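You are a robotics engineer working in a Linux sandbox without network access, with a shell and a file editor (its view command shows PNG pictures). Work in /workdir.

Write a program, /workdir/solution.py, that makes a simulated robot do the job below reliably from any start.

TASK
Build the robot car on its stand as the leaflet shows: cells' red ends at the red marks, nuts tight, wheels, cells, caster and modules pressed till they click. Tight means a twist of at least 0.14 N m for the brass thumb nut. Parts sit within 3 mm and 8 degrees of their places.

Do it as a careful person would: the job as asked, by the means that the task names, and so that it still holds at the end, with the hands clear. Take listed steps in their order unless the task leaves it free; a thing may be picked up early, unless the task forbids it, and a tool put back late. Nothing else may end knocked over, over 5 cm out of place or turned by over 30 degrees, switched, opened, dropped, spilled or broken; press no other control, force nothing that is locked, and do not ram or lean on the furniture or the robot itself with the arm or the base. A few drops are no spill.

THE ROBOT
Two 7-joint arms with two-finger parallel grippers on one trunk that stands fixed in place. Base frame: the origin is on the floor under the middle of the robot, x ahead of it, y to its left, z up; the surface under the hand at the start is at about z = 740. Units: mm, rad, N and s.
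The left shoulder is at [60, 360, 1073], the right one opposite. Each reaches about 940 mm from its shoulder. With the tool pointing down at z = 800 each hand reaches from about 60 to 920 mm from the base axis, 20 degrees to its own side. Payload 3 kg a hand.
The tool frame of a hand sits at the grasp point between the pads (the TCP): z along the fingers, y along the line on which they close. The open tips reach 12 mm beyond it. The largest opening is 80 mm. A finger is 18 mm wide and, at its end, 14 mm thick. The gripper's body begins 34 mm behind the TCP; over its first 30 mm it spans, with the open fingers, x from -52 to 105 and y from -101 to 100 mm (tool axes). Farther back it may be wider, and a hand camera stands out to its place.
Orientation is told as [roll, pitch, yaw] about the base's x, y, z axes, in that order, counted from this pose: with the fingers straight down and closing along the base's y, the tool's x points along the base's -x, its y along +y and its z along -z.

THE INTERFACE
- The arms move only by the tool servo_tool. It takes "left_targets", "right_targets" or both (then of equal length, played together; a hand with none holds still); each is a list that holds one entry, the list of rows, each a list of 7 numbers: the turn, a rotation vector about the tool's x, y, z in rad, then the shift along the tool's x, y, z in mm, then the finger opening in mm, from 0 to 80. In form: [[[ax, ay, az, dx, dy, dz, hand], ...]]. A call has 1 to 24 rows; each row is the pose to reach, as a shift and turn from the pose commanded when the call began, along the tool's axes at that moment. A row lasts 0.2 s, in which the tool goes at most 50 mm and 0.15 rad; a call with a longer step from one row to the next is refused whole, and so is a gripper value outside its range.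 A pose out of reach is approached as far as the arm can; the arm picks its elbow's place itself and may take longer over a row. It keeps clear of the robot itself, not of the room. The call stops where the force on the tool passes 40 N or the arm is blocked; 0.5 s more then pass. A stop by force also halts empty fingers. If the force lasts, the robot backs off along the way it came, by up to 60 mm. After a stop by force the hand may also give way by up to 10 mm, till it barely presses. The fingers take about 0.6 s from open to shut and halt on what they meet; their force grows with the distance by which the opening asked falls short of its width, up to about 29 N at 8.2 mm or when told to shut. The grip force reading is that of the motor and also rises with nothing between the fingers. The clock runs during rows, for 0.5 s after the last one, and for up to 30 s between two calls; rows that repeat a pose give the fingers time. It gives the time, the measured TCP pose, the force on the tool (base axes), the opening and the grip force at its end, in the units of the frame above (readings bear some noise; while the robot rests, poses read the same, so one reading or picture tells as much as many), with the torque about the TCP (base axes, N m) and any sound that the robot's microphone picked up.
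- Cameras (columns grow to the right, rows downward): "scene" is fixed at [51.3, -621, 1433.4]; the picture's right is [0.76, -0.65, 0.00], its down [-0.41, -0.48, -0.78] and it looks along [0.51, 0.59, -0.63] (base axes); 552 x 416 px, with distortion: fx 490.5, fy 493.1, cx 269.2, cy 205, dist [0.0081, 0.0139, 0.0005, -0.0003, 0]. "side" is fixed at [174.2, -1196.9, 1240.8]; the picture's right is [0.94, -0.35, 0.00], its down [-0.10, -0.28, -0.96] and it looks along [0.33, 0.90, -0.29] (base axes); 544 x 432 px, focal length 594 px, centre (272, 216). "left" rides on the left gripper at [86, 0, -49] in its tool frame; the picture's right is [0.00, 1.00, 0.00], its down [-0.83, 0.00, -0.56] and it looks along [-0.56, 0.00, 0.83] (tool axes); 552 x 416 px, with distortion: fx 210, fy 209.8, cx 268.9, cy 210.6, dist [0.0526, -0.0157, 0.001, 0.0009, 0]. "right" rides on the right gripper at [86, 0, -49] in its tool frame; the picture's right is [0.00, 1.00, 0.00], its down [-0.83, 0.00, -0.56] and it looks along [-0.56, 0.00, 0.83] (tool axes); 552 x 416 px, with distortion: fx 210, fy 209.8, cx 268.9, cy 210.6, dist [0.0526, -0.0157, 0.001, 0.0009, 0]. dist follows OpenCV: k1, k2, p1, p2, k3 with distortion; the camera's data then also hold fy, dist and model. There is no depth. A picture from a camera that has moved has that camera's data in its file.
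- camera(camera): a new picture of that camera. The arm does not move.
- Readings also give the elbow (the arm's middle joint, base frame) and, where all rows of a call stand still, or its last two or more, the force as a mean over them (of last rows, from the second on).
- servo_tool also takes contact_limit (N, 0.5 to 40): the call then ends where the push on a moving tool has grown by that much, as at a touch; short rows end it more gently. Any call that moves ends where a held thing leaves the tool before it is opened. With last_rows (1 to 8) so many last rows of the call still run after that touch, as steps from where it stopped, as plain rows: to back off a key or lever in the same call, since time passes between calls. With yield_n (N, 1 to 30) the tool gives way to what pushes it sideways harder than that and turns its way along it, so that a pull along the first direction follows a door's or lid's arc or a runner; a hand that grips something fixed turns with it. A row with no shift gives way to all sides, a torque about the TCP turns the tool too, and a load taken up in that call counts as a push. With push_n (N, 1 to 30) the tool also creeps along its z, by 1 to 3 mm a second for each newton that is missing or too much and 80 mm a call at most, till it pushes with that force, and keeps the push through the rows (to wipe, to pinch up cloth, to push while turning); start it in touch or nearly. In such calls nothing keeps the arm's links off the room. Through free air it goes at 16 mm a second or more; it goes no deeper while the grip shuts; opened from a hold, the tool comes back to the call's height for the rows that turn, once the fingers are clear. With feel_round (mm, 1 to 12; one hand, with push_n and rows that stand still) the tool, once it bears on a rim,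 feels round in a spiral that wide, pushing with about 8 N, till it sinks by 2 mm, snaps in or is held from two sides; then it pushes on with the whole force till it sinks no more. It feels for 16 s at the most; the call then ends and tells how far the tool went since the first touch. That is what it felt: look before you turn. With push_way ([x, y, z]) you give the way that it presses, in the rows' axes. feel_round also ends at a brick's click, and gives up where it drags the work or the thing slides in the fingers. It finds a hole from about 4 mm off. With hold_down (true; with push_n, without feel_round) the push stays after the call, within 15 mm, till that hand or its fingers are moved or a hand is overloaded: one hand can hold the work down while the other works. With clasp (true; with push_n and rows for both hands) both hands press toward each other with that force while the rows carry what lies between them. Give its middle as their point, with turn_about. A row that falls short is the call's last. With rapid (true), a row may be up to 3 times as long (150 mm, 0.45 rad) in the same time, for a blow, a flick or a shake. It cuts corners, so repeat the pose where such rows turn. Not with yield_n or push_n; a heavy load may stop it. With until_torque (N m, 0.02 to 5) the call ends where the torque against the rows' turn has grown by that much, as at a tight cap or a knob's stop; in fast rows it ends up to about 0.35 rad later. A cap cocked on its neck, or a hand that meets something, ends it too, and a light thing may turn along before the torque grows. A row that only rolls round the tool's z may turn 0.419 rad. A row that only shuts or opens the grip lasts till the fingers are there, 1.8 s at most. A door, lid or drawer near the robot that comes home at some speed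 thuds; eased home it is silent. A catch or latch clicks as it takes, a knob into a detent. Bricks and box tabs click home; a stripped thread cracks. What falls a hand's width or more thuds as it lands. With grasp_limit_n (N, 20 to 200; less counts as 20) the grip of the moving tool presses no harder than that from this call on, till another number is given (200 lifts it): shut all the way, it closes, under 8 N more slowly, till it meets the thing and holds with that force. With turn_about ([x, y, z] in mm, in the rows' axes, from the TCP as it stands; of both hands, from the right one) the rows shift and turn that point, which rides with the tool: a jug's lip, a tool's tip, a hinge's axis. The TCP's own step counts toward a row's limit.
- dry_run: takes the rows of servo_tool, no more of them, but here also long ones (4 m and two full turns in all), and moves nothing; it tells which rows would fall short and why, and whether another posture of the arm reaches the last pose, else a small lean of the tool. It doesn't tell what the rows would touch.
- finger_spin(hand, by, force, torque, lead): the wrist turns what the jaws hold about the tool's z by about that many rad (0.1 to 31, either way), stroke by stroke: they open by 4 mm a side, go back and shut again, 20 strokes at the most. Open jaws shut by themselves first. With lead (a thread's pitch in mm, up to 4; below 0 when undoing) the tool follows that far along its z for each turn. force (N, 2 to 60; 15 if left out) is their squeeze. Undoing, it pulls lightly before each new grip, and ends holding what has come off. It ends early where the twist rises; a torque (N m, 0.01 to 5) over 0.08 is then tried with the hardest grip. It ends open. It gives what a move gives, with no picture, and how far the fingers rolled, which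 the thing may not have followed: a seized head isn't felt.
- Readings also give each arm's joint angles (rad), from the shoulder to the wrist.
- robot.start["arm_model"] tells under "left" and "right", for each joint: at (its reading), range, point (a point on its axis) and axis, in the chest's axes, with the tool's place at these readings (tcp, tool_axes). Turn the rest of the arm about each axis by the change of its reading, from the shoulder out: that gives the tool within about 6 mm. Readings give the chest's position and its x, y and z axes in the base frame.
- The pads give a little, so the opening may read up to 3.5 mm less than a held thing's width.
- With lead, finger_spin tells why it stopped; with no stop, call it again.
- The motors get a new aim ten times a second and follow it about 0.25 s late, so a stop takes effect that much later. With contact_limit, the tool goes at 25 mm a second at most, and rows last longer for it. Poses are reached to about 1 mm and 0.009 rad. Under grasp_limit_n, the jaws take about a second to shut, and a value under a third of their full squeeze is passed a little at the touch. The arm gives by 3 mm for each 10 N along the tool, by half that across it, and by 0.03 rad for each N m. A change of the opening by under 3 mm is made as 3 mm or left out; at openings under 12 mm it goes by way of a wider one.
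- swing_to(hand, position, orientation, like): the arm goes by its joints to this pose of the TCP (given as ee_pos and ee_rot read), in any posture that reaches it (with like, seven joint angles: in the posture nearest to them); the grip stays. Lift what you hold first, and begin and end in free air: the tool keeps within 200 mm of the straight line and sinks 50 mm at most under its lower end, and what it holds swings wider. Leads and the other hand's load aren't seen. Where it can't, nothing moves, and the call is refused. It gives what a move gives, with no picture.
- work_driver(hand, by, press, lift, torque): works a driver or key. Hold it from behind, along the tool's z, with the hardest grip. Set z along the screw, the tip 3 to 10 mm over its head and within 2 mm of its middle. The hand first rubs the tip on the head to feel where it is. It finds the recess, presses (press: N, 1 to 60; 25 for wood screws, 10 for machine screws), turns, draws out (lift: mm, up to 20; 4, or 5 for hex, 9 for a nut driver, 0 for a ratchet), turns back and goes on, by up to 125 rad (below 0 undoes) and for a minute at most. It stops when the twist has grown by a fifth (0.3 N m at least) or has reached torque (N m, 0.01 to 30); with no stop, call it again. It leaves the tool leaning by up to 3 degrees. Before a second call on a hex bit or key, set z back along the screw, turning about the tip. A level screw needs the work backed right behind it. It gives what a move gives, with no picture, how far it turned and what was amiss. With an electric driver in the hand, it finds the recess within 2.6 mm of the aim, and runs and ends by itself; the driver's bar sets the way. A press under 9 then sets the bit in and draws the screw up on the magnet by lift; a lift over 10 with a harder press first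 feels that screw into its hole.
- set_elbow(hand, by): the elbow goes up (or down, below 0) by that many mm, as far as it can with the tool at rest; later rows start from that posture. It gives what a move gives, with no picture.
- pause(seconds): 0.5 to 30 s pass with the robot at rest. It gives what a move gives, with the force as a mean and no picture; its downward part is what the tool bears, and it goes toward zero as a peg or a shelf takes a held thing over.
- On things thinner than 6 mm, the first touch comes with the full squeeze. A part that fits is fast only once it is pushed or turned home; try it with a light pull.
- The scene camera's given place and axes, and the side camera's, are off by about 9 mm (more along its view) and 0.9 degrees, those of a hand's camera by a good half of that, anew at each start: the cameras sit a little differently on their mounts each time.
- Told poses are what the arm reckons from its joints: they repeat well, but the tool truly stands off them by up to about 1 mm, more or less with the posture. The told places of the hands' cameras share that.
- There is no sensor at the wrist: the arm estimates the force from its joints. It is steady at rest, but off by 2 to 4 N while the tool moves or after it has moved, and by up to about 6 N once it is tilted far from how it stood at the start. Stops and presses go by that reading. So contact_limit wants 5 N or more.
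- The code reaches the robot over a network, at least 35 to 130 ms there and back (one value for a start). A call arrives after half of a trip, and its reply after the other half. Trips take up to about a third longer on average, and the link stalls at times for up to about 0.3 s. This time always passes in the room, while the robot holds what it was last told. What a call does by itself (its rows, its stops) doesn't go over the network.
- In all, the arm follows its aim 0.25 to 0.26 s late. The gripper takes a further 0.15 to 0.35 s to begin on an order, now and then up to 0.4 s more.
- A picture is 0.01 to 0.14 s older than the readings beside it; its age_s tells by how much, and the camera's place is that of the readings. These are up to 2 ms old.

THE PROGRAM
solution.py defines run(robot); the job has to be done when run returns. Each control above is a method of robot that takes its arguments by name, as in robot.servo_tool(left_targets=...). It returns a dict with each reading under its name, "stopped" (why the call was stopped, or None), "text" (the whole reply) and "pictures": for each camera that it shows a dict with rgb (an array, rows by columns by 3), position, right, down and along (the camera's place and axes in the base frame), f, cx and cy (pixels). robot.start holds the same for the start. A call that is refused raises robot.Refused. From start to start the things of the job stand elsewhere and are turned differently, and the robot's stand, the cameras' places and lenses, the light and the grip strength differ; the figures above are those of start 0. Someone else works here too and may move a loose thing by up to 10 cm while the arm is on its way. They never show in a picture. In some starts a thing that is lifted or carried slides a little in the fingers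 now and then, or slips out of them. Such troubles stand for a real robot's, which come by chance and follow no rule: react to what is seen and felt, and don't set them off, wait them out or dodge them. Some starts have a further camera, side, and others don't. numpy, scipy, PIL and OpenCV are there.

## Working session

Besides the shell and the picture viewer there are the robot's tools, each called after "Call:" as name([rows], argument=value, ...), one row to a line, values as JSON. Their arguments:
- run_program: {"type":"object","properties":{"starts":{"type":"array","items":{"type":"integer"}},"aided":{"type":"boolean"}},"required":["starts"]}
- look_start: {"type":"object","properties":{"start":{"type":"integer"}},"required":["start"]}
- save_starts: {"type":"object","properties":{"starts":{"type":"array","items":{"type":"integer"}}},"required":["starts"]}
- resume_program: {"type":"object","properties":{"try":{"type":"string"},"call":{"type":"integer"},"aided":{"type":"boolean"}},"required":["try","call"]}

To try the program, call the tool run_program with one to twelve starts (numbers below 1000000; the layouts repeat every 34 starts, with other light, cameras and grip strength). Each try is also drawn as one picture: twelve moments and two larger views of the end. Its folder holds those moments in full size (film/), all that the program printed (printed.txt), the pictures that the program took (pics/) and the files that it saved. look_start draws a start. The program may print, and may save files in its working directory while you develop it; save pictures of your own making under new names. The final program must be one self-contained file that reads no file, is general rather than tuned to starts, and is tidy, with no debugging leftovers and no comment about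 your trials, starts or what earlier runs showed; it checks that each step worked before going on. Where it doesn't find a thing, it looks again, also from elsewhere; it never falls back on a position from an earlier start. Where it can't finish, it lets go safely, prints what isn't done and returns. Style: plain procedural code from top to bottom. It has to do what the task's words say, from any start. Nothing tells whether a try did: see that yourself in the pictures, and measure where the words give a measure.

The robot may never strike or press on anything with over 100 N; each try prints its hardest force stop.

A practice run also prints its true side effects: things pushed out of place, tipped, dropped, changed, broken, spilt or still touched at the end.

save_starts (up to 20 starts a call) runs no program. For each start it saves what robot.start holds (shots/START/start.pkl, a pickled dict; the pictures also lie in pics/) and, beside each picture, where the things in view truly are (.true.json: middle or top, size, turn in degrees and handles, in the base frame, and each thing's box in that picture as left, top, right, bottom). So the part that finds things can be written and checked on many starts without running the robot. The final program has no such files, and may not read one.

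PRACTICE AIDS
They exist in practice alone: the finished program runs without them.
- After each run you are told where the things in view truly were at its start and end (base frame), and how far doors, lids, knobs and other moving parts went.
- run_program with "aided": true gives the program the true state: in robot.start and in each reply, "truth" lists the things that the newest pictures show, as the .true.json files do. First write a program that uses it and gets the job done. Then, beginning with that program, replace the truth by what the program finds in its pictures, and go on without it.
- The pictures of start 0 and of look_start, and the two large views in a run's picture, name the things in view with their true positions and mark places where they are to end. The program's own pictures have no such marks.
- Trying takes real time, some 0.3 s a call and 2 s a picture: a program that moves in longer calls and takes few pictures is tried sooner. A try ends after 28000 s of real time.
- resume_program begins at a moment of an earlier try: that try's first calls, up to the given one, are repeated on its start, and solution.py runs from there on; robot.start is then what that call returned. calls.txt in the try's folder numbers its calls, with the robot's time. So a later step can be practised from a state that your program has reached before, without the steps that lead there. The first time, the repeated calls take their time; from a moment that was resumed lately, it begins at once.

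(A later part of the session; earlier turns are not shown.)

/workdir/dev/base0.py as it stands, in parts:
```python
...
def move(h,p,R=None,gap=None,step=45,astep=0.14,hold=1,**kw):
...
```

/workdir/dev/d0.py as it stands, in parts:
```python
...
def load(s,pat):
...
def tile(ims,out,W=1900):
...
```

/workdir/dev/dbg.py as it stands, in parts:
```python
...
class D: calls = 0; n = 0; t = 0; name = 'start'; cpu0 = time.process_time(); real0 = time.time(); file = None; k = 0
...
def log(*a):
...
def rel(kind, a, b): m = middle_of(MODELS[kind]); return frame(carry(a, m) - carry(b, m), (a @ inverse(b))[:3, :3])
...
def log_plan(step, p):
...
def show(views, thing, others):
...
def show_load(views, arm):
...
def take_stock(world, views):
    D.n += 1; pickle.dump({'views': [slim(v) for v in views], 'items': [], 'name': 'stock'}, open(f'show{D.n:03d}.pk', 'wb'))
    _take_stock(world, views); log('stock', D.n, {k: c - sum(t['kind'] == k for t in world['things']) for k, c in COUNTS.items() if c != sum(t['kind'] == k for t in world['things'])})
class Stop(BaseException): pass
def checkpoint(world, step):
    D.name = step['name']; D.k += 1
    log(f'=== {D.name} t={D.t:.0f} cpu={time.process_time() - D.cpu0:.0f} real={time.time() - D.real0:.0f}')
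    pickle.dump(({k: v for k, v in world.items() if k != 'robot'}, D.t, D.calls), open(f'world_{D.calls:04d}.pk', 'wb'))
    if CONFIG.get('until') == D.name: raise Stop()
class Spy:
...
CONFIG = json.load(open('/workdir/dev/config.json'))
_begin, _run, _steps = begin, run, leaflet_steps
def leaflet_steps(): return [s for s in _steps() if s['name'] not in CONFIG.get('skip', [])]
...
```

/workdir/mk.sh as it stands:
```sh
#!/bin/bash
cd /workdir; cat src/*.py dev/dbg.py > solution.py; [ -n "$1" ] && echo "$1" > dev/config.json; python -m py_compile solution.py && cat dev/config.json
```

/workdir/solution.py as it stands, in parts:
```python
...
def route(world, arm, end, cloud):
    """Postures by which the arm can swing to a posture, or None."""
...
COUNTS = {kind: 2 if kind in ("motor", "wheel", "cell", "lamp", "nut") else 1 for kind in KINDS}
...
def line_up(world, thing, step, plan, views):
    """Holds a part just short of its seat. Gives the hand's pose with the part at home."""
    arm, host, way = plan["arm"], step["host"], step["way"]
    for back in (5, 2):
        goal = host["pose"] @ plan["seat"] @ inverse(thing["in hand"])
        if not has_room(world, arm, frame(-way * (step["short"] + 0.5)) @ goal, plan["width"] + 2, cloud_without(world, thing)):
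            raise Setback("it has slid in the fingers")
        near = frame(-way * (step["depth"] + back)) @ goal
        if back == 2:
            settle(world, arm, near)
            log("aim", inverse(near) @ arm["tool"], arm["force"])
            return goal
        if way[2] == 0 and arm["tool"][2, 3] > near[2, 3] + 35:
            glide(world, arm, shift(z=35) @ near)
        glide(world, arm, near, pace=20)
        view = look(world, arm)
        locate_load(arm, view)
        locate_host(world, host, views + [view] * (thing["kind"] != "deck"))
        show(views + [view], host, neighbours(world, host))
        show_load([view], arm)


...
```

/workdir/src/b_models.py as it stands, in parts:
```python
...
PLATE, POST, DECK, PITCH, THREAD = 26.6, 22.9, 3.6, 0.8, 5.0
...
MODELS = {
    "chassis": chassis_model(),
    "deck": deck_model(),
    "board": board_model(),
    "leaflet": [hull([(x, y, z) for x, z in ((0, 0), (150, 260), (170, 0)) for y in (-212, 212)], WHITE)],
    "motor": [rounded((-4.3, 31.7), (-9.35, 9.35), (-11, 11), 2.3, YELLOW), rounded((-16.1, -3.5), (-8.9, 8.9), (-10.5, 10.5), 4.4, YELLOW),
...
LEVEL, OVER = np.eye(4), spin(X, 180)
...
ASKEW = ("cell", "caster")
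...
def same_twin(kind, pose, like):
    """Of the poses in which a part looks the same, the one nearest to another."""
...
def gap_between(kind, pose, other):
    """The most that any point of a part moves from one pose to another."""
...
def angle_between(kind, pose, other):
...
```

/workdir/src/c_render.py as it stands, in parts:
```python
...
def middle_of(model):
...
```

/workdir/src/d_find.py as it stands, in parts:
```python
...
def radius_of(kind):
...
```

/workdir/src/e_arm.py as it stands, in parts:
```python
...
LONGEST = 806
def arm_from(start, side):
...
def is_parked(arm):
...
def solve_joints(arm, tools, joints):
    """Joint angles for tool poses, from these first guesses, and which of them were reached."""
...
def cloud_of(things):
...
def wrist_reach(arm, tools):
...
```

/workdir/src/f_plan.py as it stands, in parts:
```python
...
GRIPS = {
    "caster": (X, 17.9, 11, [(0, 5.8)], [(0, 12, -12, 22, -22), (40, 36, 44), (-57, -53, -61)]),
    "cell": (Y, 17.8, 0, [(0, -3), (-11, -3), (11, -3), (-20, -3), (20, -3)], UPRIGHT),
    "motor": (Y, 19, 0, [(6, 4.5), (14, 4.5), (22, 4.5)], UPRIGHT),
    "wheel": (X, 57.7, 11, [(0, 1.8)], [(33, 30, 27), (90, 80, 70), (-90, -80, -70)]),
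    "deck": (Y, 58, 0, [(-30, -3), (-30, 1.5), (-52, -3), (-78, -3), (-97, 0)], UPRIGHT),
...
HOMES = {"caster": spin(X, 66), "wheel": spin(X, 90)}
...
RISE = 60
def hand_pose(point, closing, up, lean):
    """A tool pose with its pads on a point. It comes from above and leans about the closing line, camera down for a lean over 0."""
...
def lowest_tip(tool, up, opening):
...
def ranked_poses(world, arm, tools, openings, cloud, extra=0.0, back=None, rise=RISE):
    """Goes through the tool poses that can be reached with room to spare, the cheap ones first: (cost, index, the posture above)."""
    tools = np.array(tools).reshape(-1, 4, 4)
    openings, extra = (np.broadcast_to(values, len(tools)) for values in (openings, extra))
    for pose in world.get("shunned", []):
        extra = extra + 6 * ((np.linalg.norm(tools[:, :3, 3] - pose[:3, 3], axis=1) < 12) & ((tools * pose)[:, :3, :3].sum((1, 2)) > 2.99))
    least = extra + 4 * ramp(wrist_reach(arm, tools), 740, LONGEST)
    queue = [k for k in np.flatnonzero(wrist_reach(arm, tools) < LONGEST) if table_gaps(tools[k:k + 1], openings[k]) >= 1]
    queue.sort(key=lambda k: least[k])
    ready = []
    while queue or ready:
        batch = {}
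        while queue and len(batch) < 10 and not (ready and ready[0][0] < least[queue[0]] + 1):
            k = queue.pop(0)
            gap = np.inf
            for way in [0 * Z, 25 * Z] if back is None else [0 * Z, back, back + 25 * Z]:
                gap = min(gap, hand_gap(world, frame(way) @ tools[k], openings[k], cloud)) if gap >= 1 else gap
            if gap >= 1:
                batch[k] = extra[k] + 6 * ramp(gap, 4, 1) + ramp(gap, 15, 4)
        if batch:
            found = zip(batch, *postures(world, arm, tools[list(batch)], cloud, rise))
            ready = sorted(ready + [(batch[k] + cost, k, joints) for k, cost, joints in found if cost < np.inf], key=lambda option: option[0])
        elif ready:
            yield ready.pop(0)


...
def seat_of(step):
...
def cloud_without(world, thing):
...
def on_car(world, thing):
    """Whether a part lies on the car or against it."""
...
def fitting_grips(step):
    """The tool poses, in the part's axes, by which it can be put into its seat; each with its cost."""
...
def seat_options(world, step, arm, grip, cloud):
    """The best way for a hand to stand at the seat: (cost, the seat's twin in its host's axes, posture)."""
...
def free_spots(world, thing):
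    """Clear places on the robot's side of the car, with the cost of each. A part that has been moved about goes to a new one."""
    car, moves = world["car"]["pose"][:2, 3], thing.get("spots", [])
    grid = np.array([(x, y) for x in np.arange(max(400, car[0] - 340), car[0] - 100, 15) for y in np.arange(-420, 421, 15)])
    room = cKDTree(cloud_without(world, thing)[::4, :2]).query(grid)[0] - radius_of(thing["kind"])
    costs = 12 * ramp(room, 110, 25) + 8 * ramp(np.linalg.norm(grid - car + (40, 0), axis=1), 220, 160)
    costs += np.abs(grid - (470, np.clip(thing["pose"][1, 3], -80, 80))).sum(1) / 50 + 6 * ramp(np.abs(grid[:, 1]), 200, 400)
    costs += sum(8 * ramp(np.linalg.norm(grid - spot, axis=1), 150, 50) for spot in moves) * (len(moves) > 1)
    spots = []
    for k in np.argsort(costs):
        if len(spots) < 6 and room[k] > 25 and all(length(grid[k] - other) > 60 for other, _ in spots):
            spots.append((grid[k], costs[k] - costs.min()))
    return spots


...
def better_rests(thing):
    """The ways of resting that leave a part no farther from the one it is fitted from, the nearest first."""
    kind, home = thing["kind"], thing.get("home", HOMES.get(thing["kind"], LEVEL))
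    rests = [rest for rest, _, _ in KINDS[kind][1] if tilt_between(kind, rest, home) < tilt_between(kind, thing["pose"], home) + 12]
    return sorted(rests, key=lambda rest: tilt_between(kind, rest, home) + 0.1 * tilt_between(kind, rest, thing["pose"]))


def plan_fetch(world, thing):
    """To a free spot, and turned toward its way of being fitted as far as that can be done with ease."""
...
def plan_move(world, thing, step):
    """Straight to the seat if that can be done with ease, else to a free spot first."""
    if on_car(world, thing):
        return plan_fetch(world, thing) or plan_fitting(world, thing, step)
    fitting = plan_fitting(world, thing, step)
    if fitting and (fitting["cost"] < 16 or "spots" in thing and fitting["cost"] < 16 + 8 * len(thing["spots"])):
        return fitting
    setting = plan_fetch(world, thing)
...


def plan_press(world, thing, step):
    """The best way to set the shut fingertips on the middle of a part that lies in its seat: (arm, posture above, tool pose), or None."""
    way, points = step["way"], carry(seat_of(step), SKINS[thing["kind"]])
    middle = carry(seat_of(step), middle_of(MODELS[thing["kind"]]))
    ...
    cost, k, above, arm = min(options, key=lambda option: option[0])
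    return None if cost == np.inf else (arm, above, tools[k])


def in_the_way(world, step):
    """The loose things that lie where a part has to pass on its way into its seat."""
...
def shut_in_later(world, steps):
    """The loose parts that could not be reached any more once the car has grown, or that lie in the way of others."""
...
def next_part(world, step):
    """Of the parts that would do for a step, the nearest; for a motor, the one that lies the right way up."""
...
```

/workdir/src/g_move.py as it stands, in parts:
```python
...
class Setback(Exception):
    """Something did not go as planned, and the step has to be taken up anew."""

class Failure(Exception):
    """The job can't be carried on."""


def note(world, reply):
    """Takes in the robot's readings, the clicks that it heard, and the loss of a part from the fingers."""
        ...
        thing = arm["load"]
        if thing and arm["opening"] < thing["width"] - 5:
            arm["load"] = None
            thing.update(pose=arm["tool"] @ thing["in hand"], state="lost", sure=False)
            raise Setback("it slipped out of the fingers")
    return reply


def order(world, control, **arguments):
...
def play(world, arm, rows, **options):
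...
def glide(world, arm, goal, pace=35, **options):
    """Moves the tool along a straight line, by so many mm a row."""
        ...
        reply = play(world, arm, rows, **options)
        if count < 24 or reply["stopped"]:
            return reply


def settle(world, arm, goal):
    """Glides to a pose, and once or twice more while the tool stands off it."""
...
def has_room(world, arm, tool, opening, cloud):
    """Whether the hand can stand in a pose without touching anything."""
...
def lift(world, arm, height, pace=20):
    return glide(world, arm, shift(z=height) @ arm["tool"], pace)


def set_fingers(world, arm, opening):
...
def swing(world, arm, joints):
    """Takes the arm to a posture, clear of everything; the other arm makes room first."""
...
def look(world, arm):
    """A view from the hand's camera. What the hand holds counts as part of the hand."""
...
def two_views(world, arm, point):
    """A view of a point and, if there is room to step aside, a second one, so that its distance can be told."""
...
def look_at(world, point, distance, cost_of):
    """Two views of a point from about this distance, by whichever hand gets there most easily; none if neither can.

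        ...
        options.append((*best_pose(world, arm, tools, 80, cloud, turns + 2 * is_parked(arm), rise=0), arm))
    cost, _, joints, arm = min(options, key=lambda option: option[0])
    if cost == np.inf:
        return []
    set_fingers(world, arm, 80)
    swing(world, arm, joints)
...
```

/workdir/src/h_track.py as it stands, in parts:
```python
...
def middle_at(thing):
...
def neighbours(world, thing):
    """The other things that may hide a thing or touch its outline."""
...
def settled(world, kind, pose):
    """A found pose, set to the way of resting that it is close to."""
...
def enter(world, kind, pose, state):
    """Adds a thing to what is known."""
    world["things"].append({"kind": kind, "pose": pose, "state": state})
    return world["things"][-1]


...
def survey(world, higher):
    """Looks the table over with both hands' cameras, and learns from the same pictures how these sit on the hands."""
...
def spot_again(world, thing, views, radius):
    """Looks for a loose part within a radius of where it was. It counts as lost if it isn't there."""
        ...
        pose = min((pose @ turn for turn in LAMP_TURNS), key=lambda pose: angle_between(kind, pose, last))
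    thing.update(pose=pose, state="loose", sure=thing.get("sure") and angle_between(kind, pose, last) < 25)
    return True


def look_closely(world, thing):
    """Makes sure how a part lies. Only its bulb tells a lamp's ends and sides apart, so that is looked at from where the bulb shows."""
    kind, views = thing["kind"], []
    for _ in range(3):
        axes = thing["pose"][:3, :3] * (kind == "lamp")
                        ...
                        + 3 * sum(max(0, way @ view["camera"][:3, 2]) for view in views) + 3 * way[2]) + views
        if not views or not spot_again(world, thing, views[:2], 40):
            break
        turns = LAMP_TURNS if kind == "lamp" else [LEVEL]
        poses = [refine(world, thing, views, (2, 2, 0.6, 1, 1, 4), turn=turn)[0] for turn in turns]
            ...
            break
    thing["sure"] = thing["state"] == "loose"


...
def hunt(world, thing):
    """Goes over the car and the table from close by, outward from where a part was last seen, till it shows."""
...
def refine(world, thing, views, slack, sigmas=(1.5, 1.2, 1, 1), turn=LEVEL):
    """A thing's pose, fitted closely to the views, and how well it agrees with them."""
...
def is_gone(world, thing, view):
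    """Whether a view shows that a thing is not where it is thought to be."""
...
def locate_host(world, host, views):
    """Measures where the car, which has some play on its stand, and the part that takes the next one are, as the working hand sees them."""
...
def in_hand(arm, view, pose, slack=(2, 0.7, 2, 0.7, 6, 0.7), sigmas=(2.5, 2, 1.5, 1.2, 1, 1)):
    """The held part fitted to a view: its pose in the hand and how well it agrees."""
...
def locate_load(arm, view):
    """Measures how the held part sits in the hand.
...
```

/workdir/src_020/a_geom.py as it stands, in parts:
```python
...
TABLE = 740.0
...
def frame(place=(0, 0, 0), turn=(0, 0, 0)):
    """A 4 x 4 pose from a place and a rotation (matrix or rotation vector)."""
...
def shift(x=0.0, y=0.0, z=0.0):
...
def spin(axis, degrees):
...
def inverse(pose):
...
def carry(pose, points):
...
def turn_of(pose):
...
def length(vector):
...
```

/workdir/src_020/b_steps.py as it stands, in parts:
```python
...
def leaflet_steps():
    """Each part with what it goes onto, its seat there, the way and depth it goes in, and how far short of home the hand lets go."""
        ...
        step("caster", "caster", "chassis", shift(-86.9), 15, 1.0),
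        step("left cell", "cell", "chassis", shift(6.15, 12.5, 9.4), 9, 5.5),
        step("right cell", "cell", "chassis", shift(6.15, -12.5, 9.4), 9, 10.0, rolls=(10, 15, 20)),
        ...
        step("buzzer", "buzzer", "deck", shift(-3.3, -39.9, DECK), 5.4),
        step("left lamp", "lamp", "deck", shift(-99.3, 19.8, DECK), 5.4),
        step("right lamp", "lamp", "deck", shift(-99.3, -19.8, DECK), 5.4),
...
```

```bash
cd /workdir; cat > src/i_job.py <<'E'


# ---------------------------------------------------------------- taking and putting down

def take_aim(world, thing, plan):
    """Brings the open hand over a part and measures where that lies. Gives the pose in which to grip it."""
    arm, kind = plan["arm"], thing["kind"]
    set_fingers(world, arm, plan["width"] + 24)
    swing(world, arm, plan["above"])
    views = two_views(world, arm, middle_at(thing))
    if not spot_again(world, thing, views, 25 + 0.6 * radius_of(kind)):
        show(views, thing, [])
        raise Surprise("it is not where it was")
    lean = 3 if kind in ASKEW else 0.4
    thing["pose"] = same_twin(kind, refine(world, thing, views, (2, 2, 0.6, lean, lean, 4))[0], plan["pose"])
    log("found", inverse(plan["pose"]) @ thing["pose"])
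    if gap_between(kind, thing["pose"], plan["pose"]) > 8 or not has_room(world, arm, thing["pose"] @ plan["grip"], plan["opening"], cloud_without(world, thing)):
        show(views, thing, [])
        raise Surprise("it lies otherwise than thought")
    arm["order"] = plan["opening"]
    glide(world, arm, shift(z=22) @ thing["pose"] @ plan["grip"])
    views.append(look(world, arm))
    if is_gone(world, thing, views[-1]):
        show(views, thing, [])
        thing.update(state="lost", sure=False)
        raise Surprise("it has been moved")
    thing["pose"] = same_twin(kind, refine(world, thing, views, (1, 1, 0.4, lean, lean, 2), (1.2, 1, 1))[0], plan["pose"])
    log("hover", inverse(plan["pose"]) @ thing["pose"])
    show(views, thing, neighbours(world, thing))
    return thing["pose"] @ plan["grip"]


def pick(world, thing, plan):
    """Takes a part up, and notes how it looks in the hand."""
    arm = plan["arm"]
    goal = take_aim(world, thing, plan)
    glide(world, arm, shift(z=16) @ goal)
    glide(world, arm, goal, pace=4, contact_limit=7)
    log("down", inverse(goal) @ arm["tool"], arm["force"])
    if (arm["tool"] - goal)[2, 3] > 2:
        raise Setback("the fingers met something")
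    off = inverse(arm["tool"]) @ goal
    set_fingers(world, arm, 0)
    log("shut", arm["opening"], plan["width"], inverse(goal) @ arm["tool"], arm["force"])
    if not plan["width"] - 3.5 < arm["opening"] < (plan["opening"] - 2 if plan["askew"] else plan["width"] + 1.5):
        set_fingers(world, arm, plan["opening"])
        raise Setback("the fingers did not take it as planned")
    gripped = frame(off[:3, 3] * (1, 0, 1), turn_of(off) * (0, 1, 0)) @ inverse(plan["grip"])
    thing.update({"state": "held", "in hand": gripped, "gripped": gripped, "plan": plan, "taken at": arm["tool"],
                  "clicks": world["clicks"], "tight": False, "tries": 0})
    arm["load"] = thing
    lift(world, arm, 4, pace=4)
    view = look(world, arm)
    thing["first seen"], thing["first agreement"] = in_hand(arm, view, gripped)
    log("first", thing["first agreement"], rel(thing["kind"], thing["first seen"], gripped))
    show_load([view], arm)
    glide(world, arm, shift(z=RISE) @ goal, pace=15)


def let_go(world, arm, opening):
    thing, arm["load"] = arm["load"], None
    thing.update(pose=arm["tool"] @ thing["in hand"], state="loose")
    set_fingers(world, arm, opening)


def lay_down(world, arm, goal):
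    """Lowers the held part till it rests, lets it go and sees how it came to lie."""
    thing = arm["load"]
    glide(world, arm, shift(z=14) @ goal)
    glide(world, arm, shift(z=-0.3) @ goal, pace=1.5, contact_limit=5)
    log("set", (arm["tool"] - goal)[:3, 3], arm["force"])
    let_go(world, arm, thing["plan"]["opening"])
    lift(world, arm, 20, pace=8)
    glide(world, arm, shift(z=RISE) @ goal)
    thing["pose"] = settled(world, thing["kind"], thing["pose"])
    views = [look(world, arm)]
    log("laid", thing["pose"])
    spot_again(world, thing, views, 40)
    log("rests", thing["pose"], thing["state"], thing["sure"])
    show(views, thing, [])


def set_down(world, thing, plan):
    """Takes the held part to its free spot."""
    arm = plan["arm"]
    swing(world, arm, plan["over"])
    if not plan["askew"]:
        locate_load(arm, look(world, arm))
    goal = plan["goal"] @ inverse(thing["in hand"])
    if not has_room(world, arm, goal, plan["opening"], cloud_without(world, thing)):
        goal = plan["goal"] @ plan["grip"]
    thing["spots"].append(goal[:2, 3])
    lay_down(world, arm, goal)


def rise_clear(world, arm):
    """Lifts a hand that stands low, till it is above the things."""
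    height = TABLE + 85 - arm["tool"][2, 3] + 45 * (length((arm["tool"] - world["car"]["pose"])[:2, 3]) < 130)
    if height > 5:
        glide(world, arm, shift(z=height) @ arm["tool"], pace=5, contact_limit=15)


def recover(world):
    """After a setback: lifts the hands clear, and puts what they hold back where it came from."""
    for arm in world["arms"].values():
        for _ in range(3):
            try:
                rise_clear(world, arm)
                if arm["load"]:
                    swing(world, arm, arm["load"]["plan"]["above"])
                    lay_down(world, arm, arm["load"]["taken at"])
                break
            except Setback as setback:
                log("SETBACK in recover", setback)
                continue
        else:
            raise Failure("the hand can't be freed")


# ---------------------------------------------------------------- fitting

def has_clicked(world, thing):
    return world["clicks"] > thing["clicks"]


def short_of(arm, goal, way):
    return (goal - arm["tool"])[:3, 3] @ way


def push(world, arm, way, force, aside=np.zeros(3), **options):
    turn = arm["tool"][:3, :3]
    return play(world, arm, [[0, 0, 0, *(aside @ turn), arm["order"]]] * 7, push_n=force, push_way=(way @ turn).tolist(), **options)


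def press(world, arm, thing, way, most=30):
    """Pushes straight, harder by steps, till the part clicks; then eases off."""
    start = arm["tool"][:3, 3]
    for force in (5, 9, 13, 17, 21, 25, 30):
        if has_clicked(world, thing) or force > most:
            break
        drift = start - arm["tool"][:3, 3]
        push(world, arm, way, force, drift - way * (drift @ way))
        log("  press", force, arm["tool"][:3, 3] - start, arm["force"], arm["opening"])
    push(world, arm, way, 1)
    log("  eased", arm["tool"][:3, 3] - start, arm["force"])


def measure_seat(world, thing, step, plan):
    """Looks at a part's seat while the hand is still empty."""
    arm = plan["arm"]
    set_fingers(world, arm, 80)
    swing(world, arm, plan["over"])
    views = two_views(world, arm, seat_of(step)[:3, 3])
    locate_host(world, step["host"], views)
    thing["seen before"] = arm, plan["over"], views, seat_of(step)


def line_up(world, thing, step, plan, views):
    """Holds a part just short of its seat. Gives the hand's pose with the part at home."""
    arm, host, way = plan["arm"], step["host"], step["way"]
    for back in (5, 2):
        goal = host["pose"] @ plan["seat"] @ inverse(thing["in hand"])
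        if not has_room(world, arm, frame(-way * (step["short"] + 0.5)) @ goal, plan["width"] + 2, cloud_without(world, thing)):
            raise Surprise("it has slid in the fingers")
        near = frame(-way * (step["depth"] + back)) @ goal
        if back == 2:
            settle(world, arm, near)
            log("aim", inverse(near) @ arm["tool"], arm["force"])
            return goal
        if way[2] == 0 and arm["tool"][2, 3] > near[2, 3] + 35:
            glide(world, arm, shift(z=35) @ near)
        glide(world, arm, near, pace=20)
        view = look(world, arm)
        locate_load(arm, view)
        locate_host(world, host, views + [view] * (thing["kind"] != "deck"))
        show(views + [view], host, neighbours(world, host))
        show_load([view], arm)


def slide_in(world, thing, step, arm, goal):
    """Moves the held part into its seat, feeling round if it lands on the rim, and presses it if it clicks in the hand. Tells whether it is in."""
    way, rim = step["way"], max(step["depth"] - 2, step["short"] + 1.5, 3.2)
    glide(world, arm, frame(-way * step["short"]) @ goal, pace=1.5, contact_limit=6)
    log("in", (arm["tool"] - goal)[:3, 3], arm["force"])
    for again in (False, True):
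        if not has_clicked(world, thing) and (again or short_of(arm, goal, way) > rim):
            push(world, arm, way, 10, feel_round=3)
            log("feel", (arm["tool"] - goal)[:3, 3], arm["force"])
        entered = short_of(arm, goal, way) <= rim or has_clicked(world, thing)
        if entered and thing["kind"] == "deck" and short_of(arm, goal, way) > 1.5:
            press(world, arm, thing, way, 9)
        if thing["kind"] in ("cell", "motor", "deck", "nut"):
            return entered
        if entered or again:
            press(world, arm, thing, way)
        if has_clicked(world, thing):
            return True
    return False


def nut_grip(nut, closing, lean):
    """A tool pose on a nut, with the grasp point on its axis."""
    tool = hand_pose(nut[:3, 3], closing, Z, lean)
    return shift(*(nut - tool)[:2, 3], nut[2, 3] + GRIPS["nut"][3][0][1] - lowest_tip(tool, Z, 20)) @ tool


def turn_by_strokes(world, arm, turn):
    """Turns a nut with the hand leaning, for a stud that the upright hand can't reach."""
    yaws = np.arange(70, -71, -5)
    tools = np.array([frame(arm["tool"][:3, 3]) @ spin(Z, yaw) @ frame(turn=arm["tool"][:3, :3]) for yaw in yaws])
    reached = solve_joints(arm, tools, np.tile(arm["joints"], (len(tools), 1)))[1] & (wrist_reach(arm, tools) < LONGEST - 4)
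    if reached.sum() < 5:
        raise Setback("there is no room to turn it")
    first, last = tools[reached][[0, -1]]
    stroke = np.radians(np.ptp(yaws[reached]))
    log("strokes", np.degrees(stroke))
    for k in range(int(turn / stroke) + 1):
        sunk = [shift(z=-min(PITCH * count * stroke / (2 * np.pi), THREAD * turn / 39)) for count in (k, k + 1)]
        glide(world, arm, sunk[0] @ first)
        set_fingers(world, arm, 0)
        glide(world, arm, sunk[1] @ last)
        log("  stroke", k, (arm["tool"] - sunk[1] @ last)[:3, 3], arm["force"], arm["opening"])
        set_fingers(world, arm, GRIPS["nut"][1] + 8)
    glide(world, arm, sunk[1] @ tools[reached][reached.sum() // 2])


def screw_down(world, arm, thing):
    """Turns a nut that sits on its stud till the twist tells that it is tight. Tells whether it did."""
    tools = [nut_grip(thing["pose"], arm["tool"][:3, 1] * (1, 1, 0) / length(arm["tool"][:2, 1]), lean) for lean in (0, 20, -20)]
    reach = wrist_reach(arm, np.array(tools))
    upright = reach[0] < LONGEST
    settle(world, arm, tools[0 if upright else reach.argmin()])
    for attempt in range(4):
        if upright:
            reply = order(world, "finger_spin", hand=arm["side"], by=31, force=15, torque=0.16, lead=PITCH)
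            log("spin", reply["stopped"], reply["fingers rolled"], (arm["tool"] - tools[0])[:3, 3])
            if not reply["stopped"]:
                continue
        else:
            turn_by_strokes(world, arm, 4 if attempt else 42)
        reply = order(world, "finger_spin", hand=arm["side"], by=1 if upright else 0.3, force=30, torque=0.2)
        log("tighten", reply["stopped"], reply["fingers rolled"], (arm["tool"] - tools[0])[:3, 3])
        if "twist" in (reply["stopped"] or ""):
            return True
    return False


def put_in(world, thing, step, plan):
    """Takes the held part to its seat and leaves it there."""
    arm, kind, way, views = plan["arm"], thing["kind"], step["way"], thing["seen before"][2]
    swing(world, arm, plan["over"])
    if kind != "deck":
        locate_load(arm, look(world, arm))
    for again in (False, True):
        goal = line_up(world, thing, step, plan, views)
        if slide_in(world, thing, step, arm, goal):
            break
        glide(world, arm, frame(-way * (step["depth"] + 5)) @ goal, pace=3, contact_limit=15)
        if again:
            thing["sure"] = False
            raise Setback("it would not go in")
        if kind != "deck":
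            lift(world, arm, 40)
            views = two_views(world, arm, seat_of(step)[:3, 3])
    let_go(world, arm, plan["width"] + (8 if kind == "nut" else 4))
    thing["tight"] = kind == "nut" and screw_down(world, arm, thing)
    thing["pose"] = seat_of(step)
    if way[2] == 0:
        glide(world, arm, frame(-way * 12) @ arm["tool"], pace=8)
    lift(world, arm, 25, pace=8)
    lift(world, arm, 35)


def lies_in_seat(thing, step):
    """Whether a loose part stands in its seat, so that it only has to be pressed or screwed home."""
    kind, seat, way = thing["kind"], seat_of(step), step["way"]
    off = middle_at(thing) - carry(seat, middle_of(MODELS[kind]))
    return length(np.cross(off, way)) < 4.5 and -4 < -off @ way < step["depth"] + 2 and angle_between(kind, thing["pose"], seat) < 15


def sits_home(world, thing, step):
    """Looks whether a part that gives no click sits in its seat."""
    arm, over = thing["seen before"][:2]
    set_fingers(world, arm, 80)
    swing(world, arm, over)
    views = two_views(world, arm, seat_of(step)[:3, 3])
    locate_host(world, step["host"], views)
    pose, agreement = refine(world, dict(thing, pose=seat_of(step)), views, (2, 2, 3, 3, 3, 3), (2, 1.5, 1.2, 1, 1))
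    log("check", agreement, inverse(seat_of(step)) @ pose, gap_between(thing["kind"], pose, seat_of(step)))
    show(views, dict(thing, pose=pose), neighbours(world, thing))
    return agreement > 0.5 and gap_between(thing["kind"], pose, seat_of(step)) < 3


def press_with_tips(world, thing, step, most):
    """Presses a part that lies loose in its seat with the shut fingertips. Tells how far short of home they stay."""
    arm, above, tool = plan_press(world, thing, step)
    way = step["way"]
    set_fingers(world, arm, 0)
    swing(world, arm, above)
    glide(world, arm, frame(20 * (Z - way)) @ tool)
    glide(world, arm, frame(-20 * way) @ tool, pace=5, contact_limit=10)
    glide(world, arm, tool, pace=2, contact_limit=6)
    log("touch", (arm["tool"] - tool)[:3, 3], arm["force"])
    if short_of(arm, tool, way) < step["depth"] + 4:
        press(world, arm, thing, way, most)
        if thing["kind"] == "cell" and not has_clicked(world, thing):
            for along in (3, -6, 3):
                push(world, arm, way, 9, along * seat_of(step)[:3, 0])
                log("  rub", (arm["tool"] - tool)[:3, 3], arm["force"])
            press(world, arm, thing, way, most)
    left = short_of(arm, tool, way)
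    log("pressed", left)
    glide(world, arm, frame(-20 * way) @ tool, pace=8)
    lift(world, arm, 40)
    return left


def screw_again(world, thing, step):
    """Takes a new hold on a nut that sits on its stud, and screws it down. Tells whether it is tight."""
    cloud, seat = cloud_without(world, thing), seat_of(step)
    options = [(*seat_options(world, step, arm, grip, cloud), arm) for arm in world["arms"].values() for grip, _ in fitting_grips(step)]
    cost, _, over, arm = min(options, key=lambda option: option[0])
    if cost == np.inf:
        return False
    set_fingers(world, arm, GRIPS["nut"][1] + 8)
    swing(world, arm, over)
    thing["pose"] = shift(z=np.clip((thing["pose"] - seat)[2, 3] + 1, 1, THREAD + 1)) @ seat
    tight = screw_down(world, arm, thing)
    lift(world, arm, RISE, pace=8)
    return tight


def make_fast(world, thing, step):
    """Sees to it that a part that lies in its seat is home and fast there. Tells whether it is."""
    if thing["kind"] == "nut":
        return thing["tight"] or screw_again(world, thing, step)
    if thing["kind"] in ("motor", "deck"):
        return sits_home(world, thing, step) or abs(press_with_tips(world, thing, step, 13)) < 2.5
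    if not has_clicked(world, thing):
        press_with_tips(world, thing, step, 17 if thing["kind"] == "cell" and thing["tries"] < 2 else 30)
    return has_clicked(world, thing)


# ---------------------------------------------------------------- the job

def move_part(world, thing, plan, step=None):
    """Carries a plan out. A grip that fails is shunned from then on."""
    log_plan(step, plan)
    try:
        if "seat" in plan:
            measure_seat(world, thing, step, plan)
        pick(world, thing, plan)
        if "seat" in plan:
            put_in(world, thing, step, plan)
        else:
            set_down(world, thing, plan)
    except Setback as setback:
        if not isinstance(setback, Surprise):
            world["shunned"].append(plan["pose"] @ plan["grip"])
        raise


def find_lost(world):
    for thing in list(world["things"]):
        if thing["state"] == "lost":
            hunt(world, thing)


def fetch(world, thing):
    """Moves a part to a free spot. Tells whether that could be done."""
    for _ in range(5):
        try:
            find_lost(world)
            make_sure(world, thing)
            plan = plan_fetch(world, thing)
            if plan:
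                move_part(world, thing, plan)
            return plan is not None
        except Setback as setback:
            log("SETBACK", setback)
            recover(world)
    return False


def make_room(world, thing):
    """Moves the nearest neighbour of a part out of the way. Tells whether there was one to move."""
    near = cKDTree(cloud_of([thing])[1:])
    others = [(near.query(cloud_of([other])[1::5])[0].min(), other) for other in world["things"] if other["state"] == "loose" and other is not thing]
    return any(gap < 90 and fetch(world, other) for gap, other in sorted(others, key=lambda pair: pair[0]))


def do_step(world, step):
    """Fits one part, with all that has to be done for it first. Gives that part."""
    world["shunned"], doubted = [], False
    for _ in range(12):
        try:
            find_lost(world)
            thing = next_part(world, step)
            if lies_in_seat(thing, step) and "seen before" in thing and thing["tries"] < 2:
                thing["tries"] += 1
                if make_fast(world, thing, step):
                    thing.update(pose=seat_of(step), state="fitted")
                    del thing["seen before"]
                    return thing
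                thing["state"] = "lost"
                continue
            if any([fetch(world, other) for other in in_the_way(world, step)]):
                continue
            make_sure(world, thing)
            if thing["kind"] == "motor":
                thing["home"] = seat_of(step)
            plan = plan_move(world, thing, step)
            if plan:
                move_part(world, thing, plan, step)
            elif not doubted:
                log("NO PLAN")
                thing["sure"], doubted = False, True
            elif not make_room(world, thing):
                break
        except Setback as setback:
            log("SETBACK", setback)
            recover(world)
    raise Failure(f"the {step['name']} can't be fitted")


def prepare(world):
    """Finds all parts, and fetches those that the growing car would shut in."""
    for higher in (0, 50):
        if "car" not in world:
            survey(world, higher)
    if "car" not in world:
        raise Failure("the chassis can't be found")
    world["done"]["chassis"] = world["car"]
    checkpoint(world, {"name": "prepare"})
    find_lost(world)
    for thing in shut_in_later(world, leaflet_steps()):
        fetch(world, thing)


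def stand_clear(world):
    """Lets go of what a hand may still hold, where it comes to bear, and parks the arms."""
    for arm in world["arms"].values():
        try:
            if arm["load"]:
                glide(world, arm, shift(z=TABLE + 13 - arm["tool"][2, 3]) @ arm["tool"], pace=5, contact_limit=6)
                let_go(world, arm, arm["opening"] + 8)
                lift(world, arm, RISE, pace=8)
            if not is_parked(arm):
                swing(world, arm, arm["parked"])
        except Setback as setback:
            print(f"The {arm['side']} arm stays where it is: {setback}.")


def run(robot):
    world = {"robot": robot, "arms": {side: arm_from(robot.start, side) for side in ("left", "right")},
             "things": [], "done": {}, "shunned": [], "clicks": 0}
    note(world, robot.start)
    resume(world)
    try:
        prepare(world)
        for step in leaflet_steps():
            checkpoint(world, step)
            world["done"][step["name"]] = do_step(world, dict(step, host=world["done"][step["host"]]))
    except (Failure, Setback) as failure:
        print(f"Stopped: {failure}.")
    checkpoint(world, {"name": "end"})
    stand_clear(world)
    missing = [step["name"] for step in leaflet_steps() if step["name"] not in world["done"]]
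    print("Not fitted: " + ", ".join(missing) + "." if missing else "The car is built.")
E
python - <<'E'
import re
def sub(f,a,b,n=1):
    s=open(f).read();assert s.count(a)>=1,(f,a);open(f,'w').write(s.replace(a,b))
sub('src/b_steps.py','shift(6.15, ','shift(7.4, ')
sub('src/b_steps.py','shift(-99.3, ','shift(-100.2, ')
sub('src/g_move.py','''class Failure(Exception):''','''class Surprise(Setback):
    """A setback that is not the plan's fault: a part has moved, or lies otherwise than thought."""


class Failure(Exception):''')
sub('src/g_move.py','thing["width"] - 5','thing["plan"]["width"] - 5')
sub('src/g_move.py','raise Setback("it slipped out','raise Surprise("it slipped out')
sub('src/g_move.py','''        if count < 24 or reply["stopped"]:
            return reply
''','''        if reply["stopped"] and not options:
            raise Setback("the hand was stopped on its way")
        if count < 24 or reply["stopped"]:
            return
''')
sub('src/g_move.py','    return glide(world, arm, shift(z=height)','    glide(world, arm, shift(z=height)')
sub('src/h_track.py','{"kind": kind, "pose": pose, "state": state}','{"kind": kind, "pose": pose, "state": state, "sure": kind != "lamp", "spots": [], "tries": 0, "clicks": np.inf, "tight": False}')
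sub('src/h_track.py','sure=thing.get("sure") and angle_between(kind, pose, last) < 25','sure=thing["sure"] and gap_between(kind, pose, last) < 10')
sub('src/h_track.py','''def look_closely(world, thing):
    """Makes sure how a part lies. Only its bulb tells a lamp's ends and sides apart, so that is looked at from where the bulb shows."""
    kind, views = thing["kind"], []
    for _ in range(3):''','''def make_sure(world, thing):
    """Looks closely at a part if there is doubt how it lies. Only its bulb tells a lamp's ends and sides apart, so that has to show."""
    kind, views = thing["kind"], []
    for _ in range(0 if thing["sure"] else 3):''')
sub('src/h_track.py','''        if not views or not spot_again(world, thing, views[:2], 40):
            break
''','''        if not views:
            break
        if not spot_again(world, thing, views[:2], 40):
            raise Surprise("it is not where it was")
''')
sub('src/h_track.py','''    thing["sure"] = thing["state"] == "loose"''','''    thing["sure"] = True''')
sub('src/f_plan.py','for pose in world.get("shunned", []):','for pose in world["shunned"]:')
sub('src/f_plan.py','thing.get("spots", [])','thing["spots"]')
sub('src/f_plan.py','(fitting["cost"] < 16 or "spots" in thing and fitting["cost"] < 16 + 8 * len(thing["spots"]))','fitting["cost"] < 16 + 8 * len(thing["spots"])')
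sub('src/f_plan.py','thing.get("home", HOMES.get(thing["kind"], LEVEL))','thing.get("home", thing["pose"] if thing["kind"] == "motor" else HOMES.get(thing["kind"], LEVEL))')
sub('src/f_plan.py','''(arm, posture above, tool pose), or None."""''','''(arm, posture above, tool pose)."""''')
sub('src/f_plan.py','''    return None if cost == np.inf else (arm, above, tools[k])''','''    if cost == np.inf:
        raise Setback("no hand can reach it to press it")
    return arm, above, tools[k]''')
E
grep -n "neighbours(world, thing)" src/h_track.py | head -3
```

```text
19:def neighbours(world, thing):
105:        quality, pose = judge_near(kind, [last], views, neighbours(world, thing))
131:        ratings = np.array([rating(kind, pose, views, neighbours(world, thing)) for pose in poses])
```

```bash
cd /workdir; python - <<'E'
def sub(f,a,b,n=1):
    s=open(f).read();assert s.count(a)>=1,(f,a);open(f,'w').write(s.replace(a,b))
J='src/i_job.py'
sub(J,'''    pose, agreement = refine(world, dict(thing, pose=seat_of(step)), views, (2, 2, 3, 3, 3, 3), (2, 1.5, 1.2, 1, 1))
    log("check", agreement, inverse(seat_of(step)) @ pose, gap_between(thing["kind"], pose, seat_of(step)))
    show(views, dict(thing, pose=pose), neighbours(world, thing))
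    return agreement > 0.5 and gap_between(thing["kind"], pose, seat_of(step)) < 3
''','''    thing["pose"] = seat_of(step)
    pose, agreement = refine(world, thing, views, (2, 2, 3, 3, 3, 3), (2, 1.5, 1.2, 1, 1))
    log("check", agreement, inverse(thing["pose"]) @ pose, gap_between(thing["kind"], pose, thing["pose"]))
    show(views, dict(thing, pose=pose), neighbours(world, thing))
    return agreement > 0.5 and gap_between(thing["kind"], pose, thing["pose"]) < 3
''')
sub(J,'17 if thing["kind"] == "cell" and thing["tries"] < 2 else 30','21 if thing["kind"] == "cell" else 30')
sub(J,'raise Surprise("it has slid','raise Setback("it has slid')
sub(J,'    checkpoint(world, {"name": "prepare"})\n','')
sub(J,'    resume(world)\n','')
sub(J,'            checkpoint(world, step)\n','')
sub(J,'    checkpoint(world, {"name": "end"})\n','')
sub('src/g_move.py','''    cost, _, joints, arm = min(options, key=lambda option: option[0])
    if cost == np.inf:
        return []
''','''    cost, _, joints, arm = min(options, key=lambda option: option[0])
    if cost == np.inf or route(world, arm, joints, cloud) is None:
        return []
''')
s=open('dev/dbg.py').read()
s=s[:s.index("_begin, _run")]+'''_prepare, _run, _steps, _do_step, _survey, _stand_clear, _line_up, _locate_host = prepare, run, leaflet_steps, do_step, survey, stand_clear, line_up, locate_host
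def leaflet_steps(): return [s for s in _steps() if s['name'] not in CONFIG.get('skip', [])]
def survey(world, higher):
    _survey(world, higher); checkpoint(world, {'name': 'prepare'})
def prepare(world):
    robot = world['robot']
    if robot.start['t'] < 0.5: return _prepare(world)
    best = None
    for folder in CONFIG['resume']:
        for f in glob.glob(f'/workdir/runs/{folder}/world_*.pk'):
            w, t, calls = pickle.load(open(f, 'rb'))
            e = abs(t - robot.start['t']) + sum(np.abs(a['joints'] - robot.start[h + '_joint angles']).sum() * 100 for h, a in w['arms'].items())
            if best is None or e < best[0]: best = (e, w, calls, f)
    log('resumed', best[3], best[0]); world.update(best[1]); D.calls = best[2]; D.t = robot.start['t']; note(world, robot.start)
    for t in world['things']:
        for k, v in {'sure': t['kind'] != 'lamp', 'spots': [], 'tries': 0, 'clicks': np.inf, 'tight': False}.items(): t.setdefault(k, v)
    if not world['done']: _prepare(world)
def do_step(world, step):
    if step['name'] in world['done']: return world['done'][step['name']]
    checkpoint(world, step); thing = _do_step(world, step); log('DONE', step['name']); return thing
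def stand_clear(world):
    checkpoint(world, {'name': 'end'})
    if 'car' in world and CONFIG.get('final_look', 1) and not any(a['load'] for a in world['arms'].values()):
        try:
            views = [v for way in (X, -Y) for v in look_at(world, world['car']['pose'][:3, 3] + (-24, 0, 30), 190, lambda d: 12 * (1 - d @ way))[:1]]
            show(views, world['car'], neighbours(world, world['car']))
        except Setback: pass
    _stand_clear(world)
DROPPED = set()
def line_up(world, thing, step, plan, views):
    goal = _line_up(world, thing, step, plan, views)
    if D.name in CONFIG.get('drop', []) and D.name not in DROPPED:
        DROPPED.add(D.name); arm = plan['arm']; r = np.random.default_rng(int(D.t * 10)); off = r.uniform((-25, -25, 25), (25, 25, 50)) * (r.uniform() < .7 or (0.02, 0.02, 0))
        if step['way'][2] == 0: off[1] = -abs(off[1]) * step['way'][1]
        log('DROP', off); lift(world, arm, off[2]); glide(world, arm, shift(*off[:2]) @ arm['tool']); t = arm['load']; pose = arm['tool'] @ t['in hand']; arm['load'] = None
        set_fingers(world, arm, plan['width'] + 8); lift(world, arm, 40); set_fingers(world, arm, 0)
        t.update(pose=pose, state='lost', sure=False); raise Surprise('dropped on purpose')
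    return goal
def run(robot):
    try: _run(Spy(robot))
    except Stop: pass
    except Exception: log(traceback.format_exc()); print(traceback.format_exc()[-700:])
    log(f'END t={D.t:.0f} cpu={time.process_time() - D.cpu0:.0f} real={time.time() - D.real0:.0f}')
'''
s=s.replace("pickle.dump(({k: v for k, v in world.items() if k != 'robot'}, D.t, D.calls)","[t.pop('seen before', None) for t in world['things']]; pickle.dump(({k: v for k, v in world.items() if k != 'robot'}, D.t, D.calls)")
s=s.replace("log('stock', D.n, {k: c - sum(t['kind'] == k for t in world['things']) for k, c in COUNTS.items() if c != sum(t['kind'] == k for t in world['things'])})","log('stock', D.n, 'lost:', [t['kind'] for t in world['things'] if t['state'] == 'lost'])")
open('dev/dbg.py','w').write(s)
E
./mk.sh '{}'; python dev/lint.py solution.py
```

```text
{}
undefined set()
unused {'_locate_host'}
shadow search {'floor_at'}
```

```bash
cd /workdir; cat > dev/t42.py <<'E'
from d0 import *
for s in (48,50):
    fs=sorted(glob.glob(f'/workdir/runs/020_start{s}/world_*.pk'))
    for f in fs[1:-1]:
        w,_,_=pickle.load(open(f,'rb'));w['shunned']=[]
        for t in w['things']:
            for k, v in {'sure': True, 'spots': [], 'tries': 0, 'clicks': np.inf, 'tight': False}.items(): t.setdefault(k, v)
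        step=[x for x in leaflet_steps() if x['name'] not in w['done'] and not (s==50 and False)]
        if not step: continue
        step=dict(step[0],host=w['done'][step[0]['host']]);th=next_part(w,step);th['pose']=seat_of(step)
        t0=time.time()
        try:
            arm,above,tool=plan_press(w,th,step);print(s,step['name'],arm['side'],'lean',round(np.degrees(np.arccos(-tool[2,2]))),tool[:3,1].round(1),tool[:3,3]-seat_of(step)[:3,3],lies_in_seat(th,step),on_car(w,th),round(time.time()-t0,1))
        except Setback as e: print(s,step['name'],e)
E
cd dev; export OMP_NUM_THREADS=1 OPENBLAS_NUM_THREADS=1; python t42.py; free -m
```

```text
48 left cell right lean 0 [ 0. -1.  0.] [-0.3  -0.   21.28] True True 0.2
48 right cell left lean 0 [ 0. -1.  0.] [-0.3 -0.  21.3] True True 0.2
48 left motor left lean 0 [ 0. -1.  0.] [ 0.01  7.07 23.33] True True 0.2
48 right motor left lean 0 [ 0. -1.  0.] [-0.06 -7.07 23.31] True True 0.2
48 left wheel left lean 60 [-1.  0.  0.] [ 0.08 33.24  6.12] True True 0.0
48 right wheel right lean 60 [1. 0. 0.] [ -0.01 -33.21   6.16] True True 0.0
48 deck left lean 0 [ 0. -1.  0.] [-23.96  -0.07  16.2 ] True True 0.1
48 front nut left lean 8 [ 0. -1.  0.] [ 1.7   0.02 27.05] True True 0.4
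48 rear nut right lean 8 [ 0. -1.  0.] [-1.69  0.01 27.05] True True 0.3
48 servo right lean 0 [ 0. -1.  0.] [ 0.05 -0.07 46.24] True True 0.1
48 controller left lean 0 [ 0. -1.  0.] [-0.  -0.  19.5] True True 0.2
48 radio left lean 0 [ 0. -1.  0.] [ 0.05  0.01 45.13] True True 0.1
48 buzzer right lean 0 [ 0. -1.  0.] [-0.01 -0.04 31.37] True True 0.2
48 left lamp left lean 0 [ 0. -1.  0.] [-2.66  0.04 33.22] True True 0.1
48 right lamp left lean 0 [ 0. -1.  0.] [-2.7   0.03 33.21] True True 0.1
48 driver left lean 0 [ 0. -1.  0.] [-0.  -0.  37.6] True True 0.2
48 sonar left lean 0 [ 0. -1.  0.] [-1.18 -0.03 41.2 ] True True 0.1
50 left cell left lean 8 [ 0. -1.  0.] [-2.01 -0.   22.  ] True True 0.1
50 right cell left lean 16 [0. 1. 0.] [-3.69  0.   22.44] True True 0.1
50 left motor left lean 8 [ 0. -1.  0.] [-1.7   7.07 24.01] True True 0.1
50 right motor right lean 0 [ 0. -1.  0.] [ 0.01 -7.07 23.32] True True 0.1
50 left wheel left lean 50 [-1.  0.  0.] [ 0.   32.83  7.88] True True 0.0
               total        used        free      shared  buff/cache   available
Mem:            3984         405        2793          13        1026        3578
Swap:              0           0           0Traceback (most recent call last):
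  File "/workdir/dev/t42.py", line 10, in <module>
    step=dict(step[0],host=w['done'][step[0]['host']]);th=next_part(w,step);th['pose']=seat_of(step)
                                                                            ~~^^^^^^^^
TypeError: 'NoneType' object does not support item assignment
```

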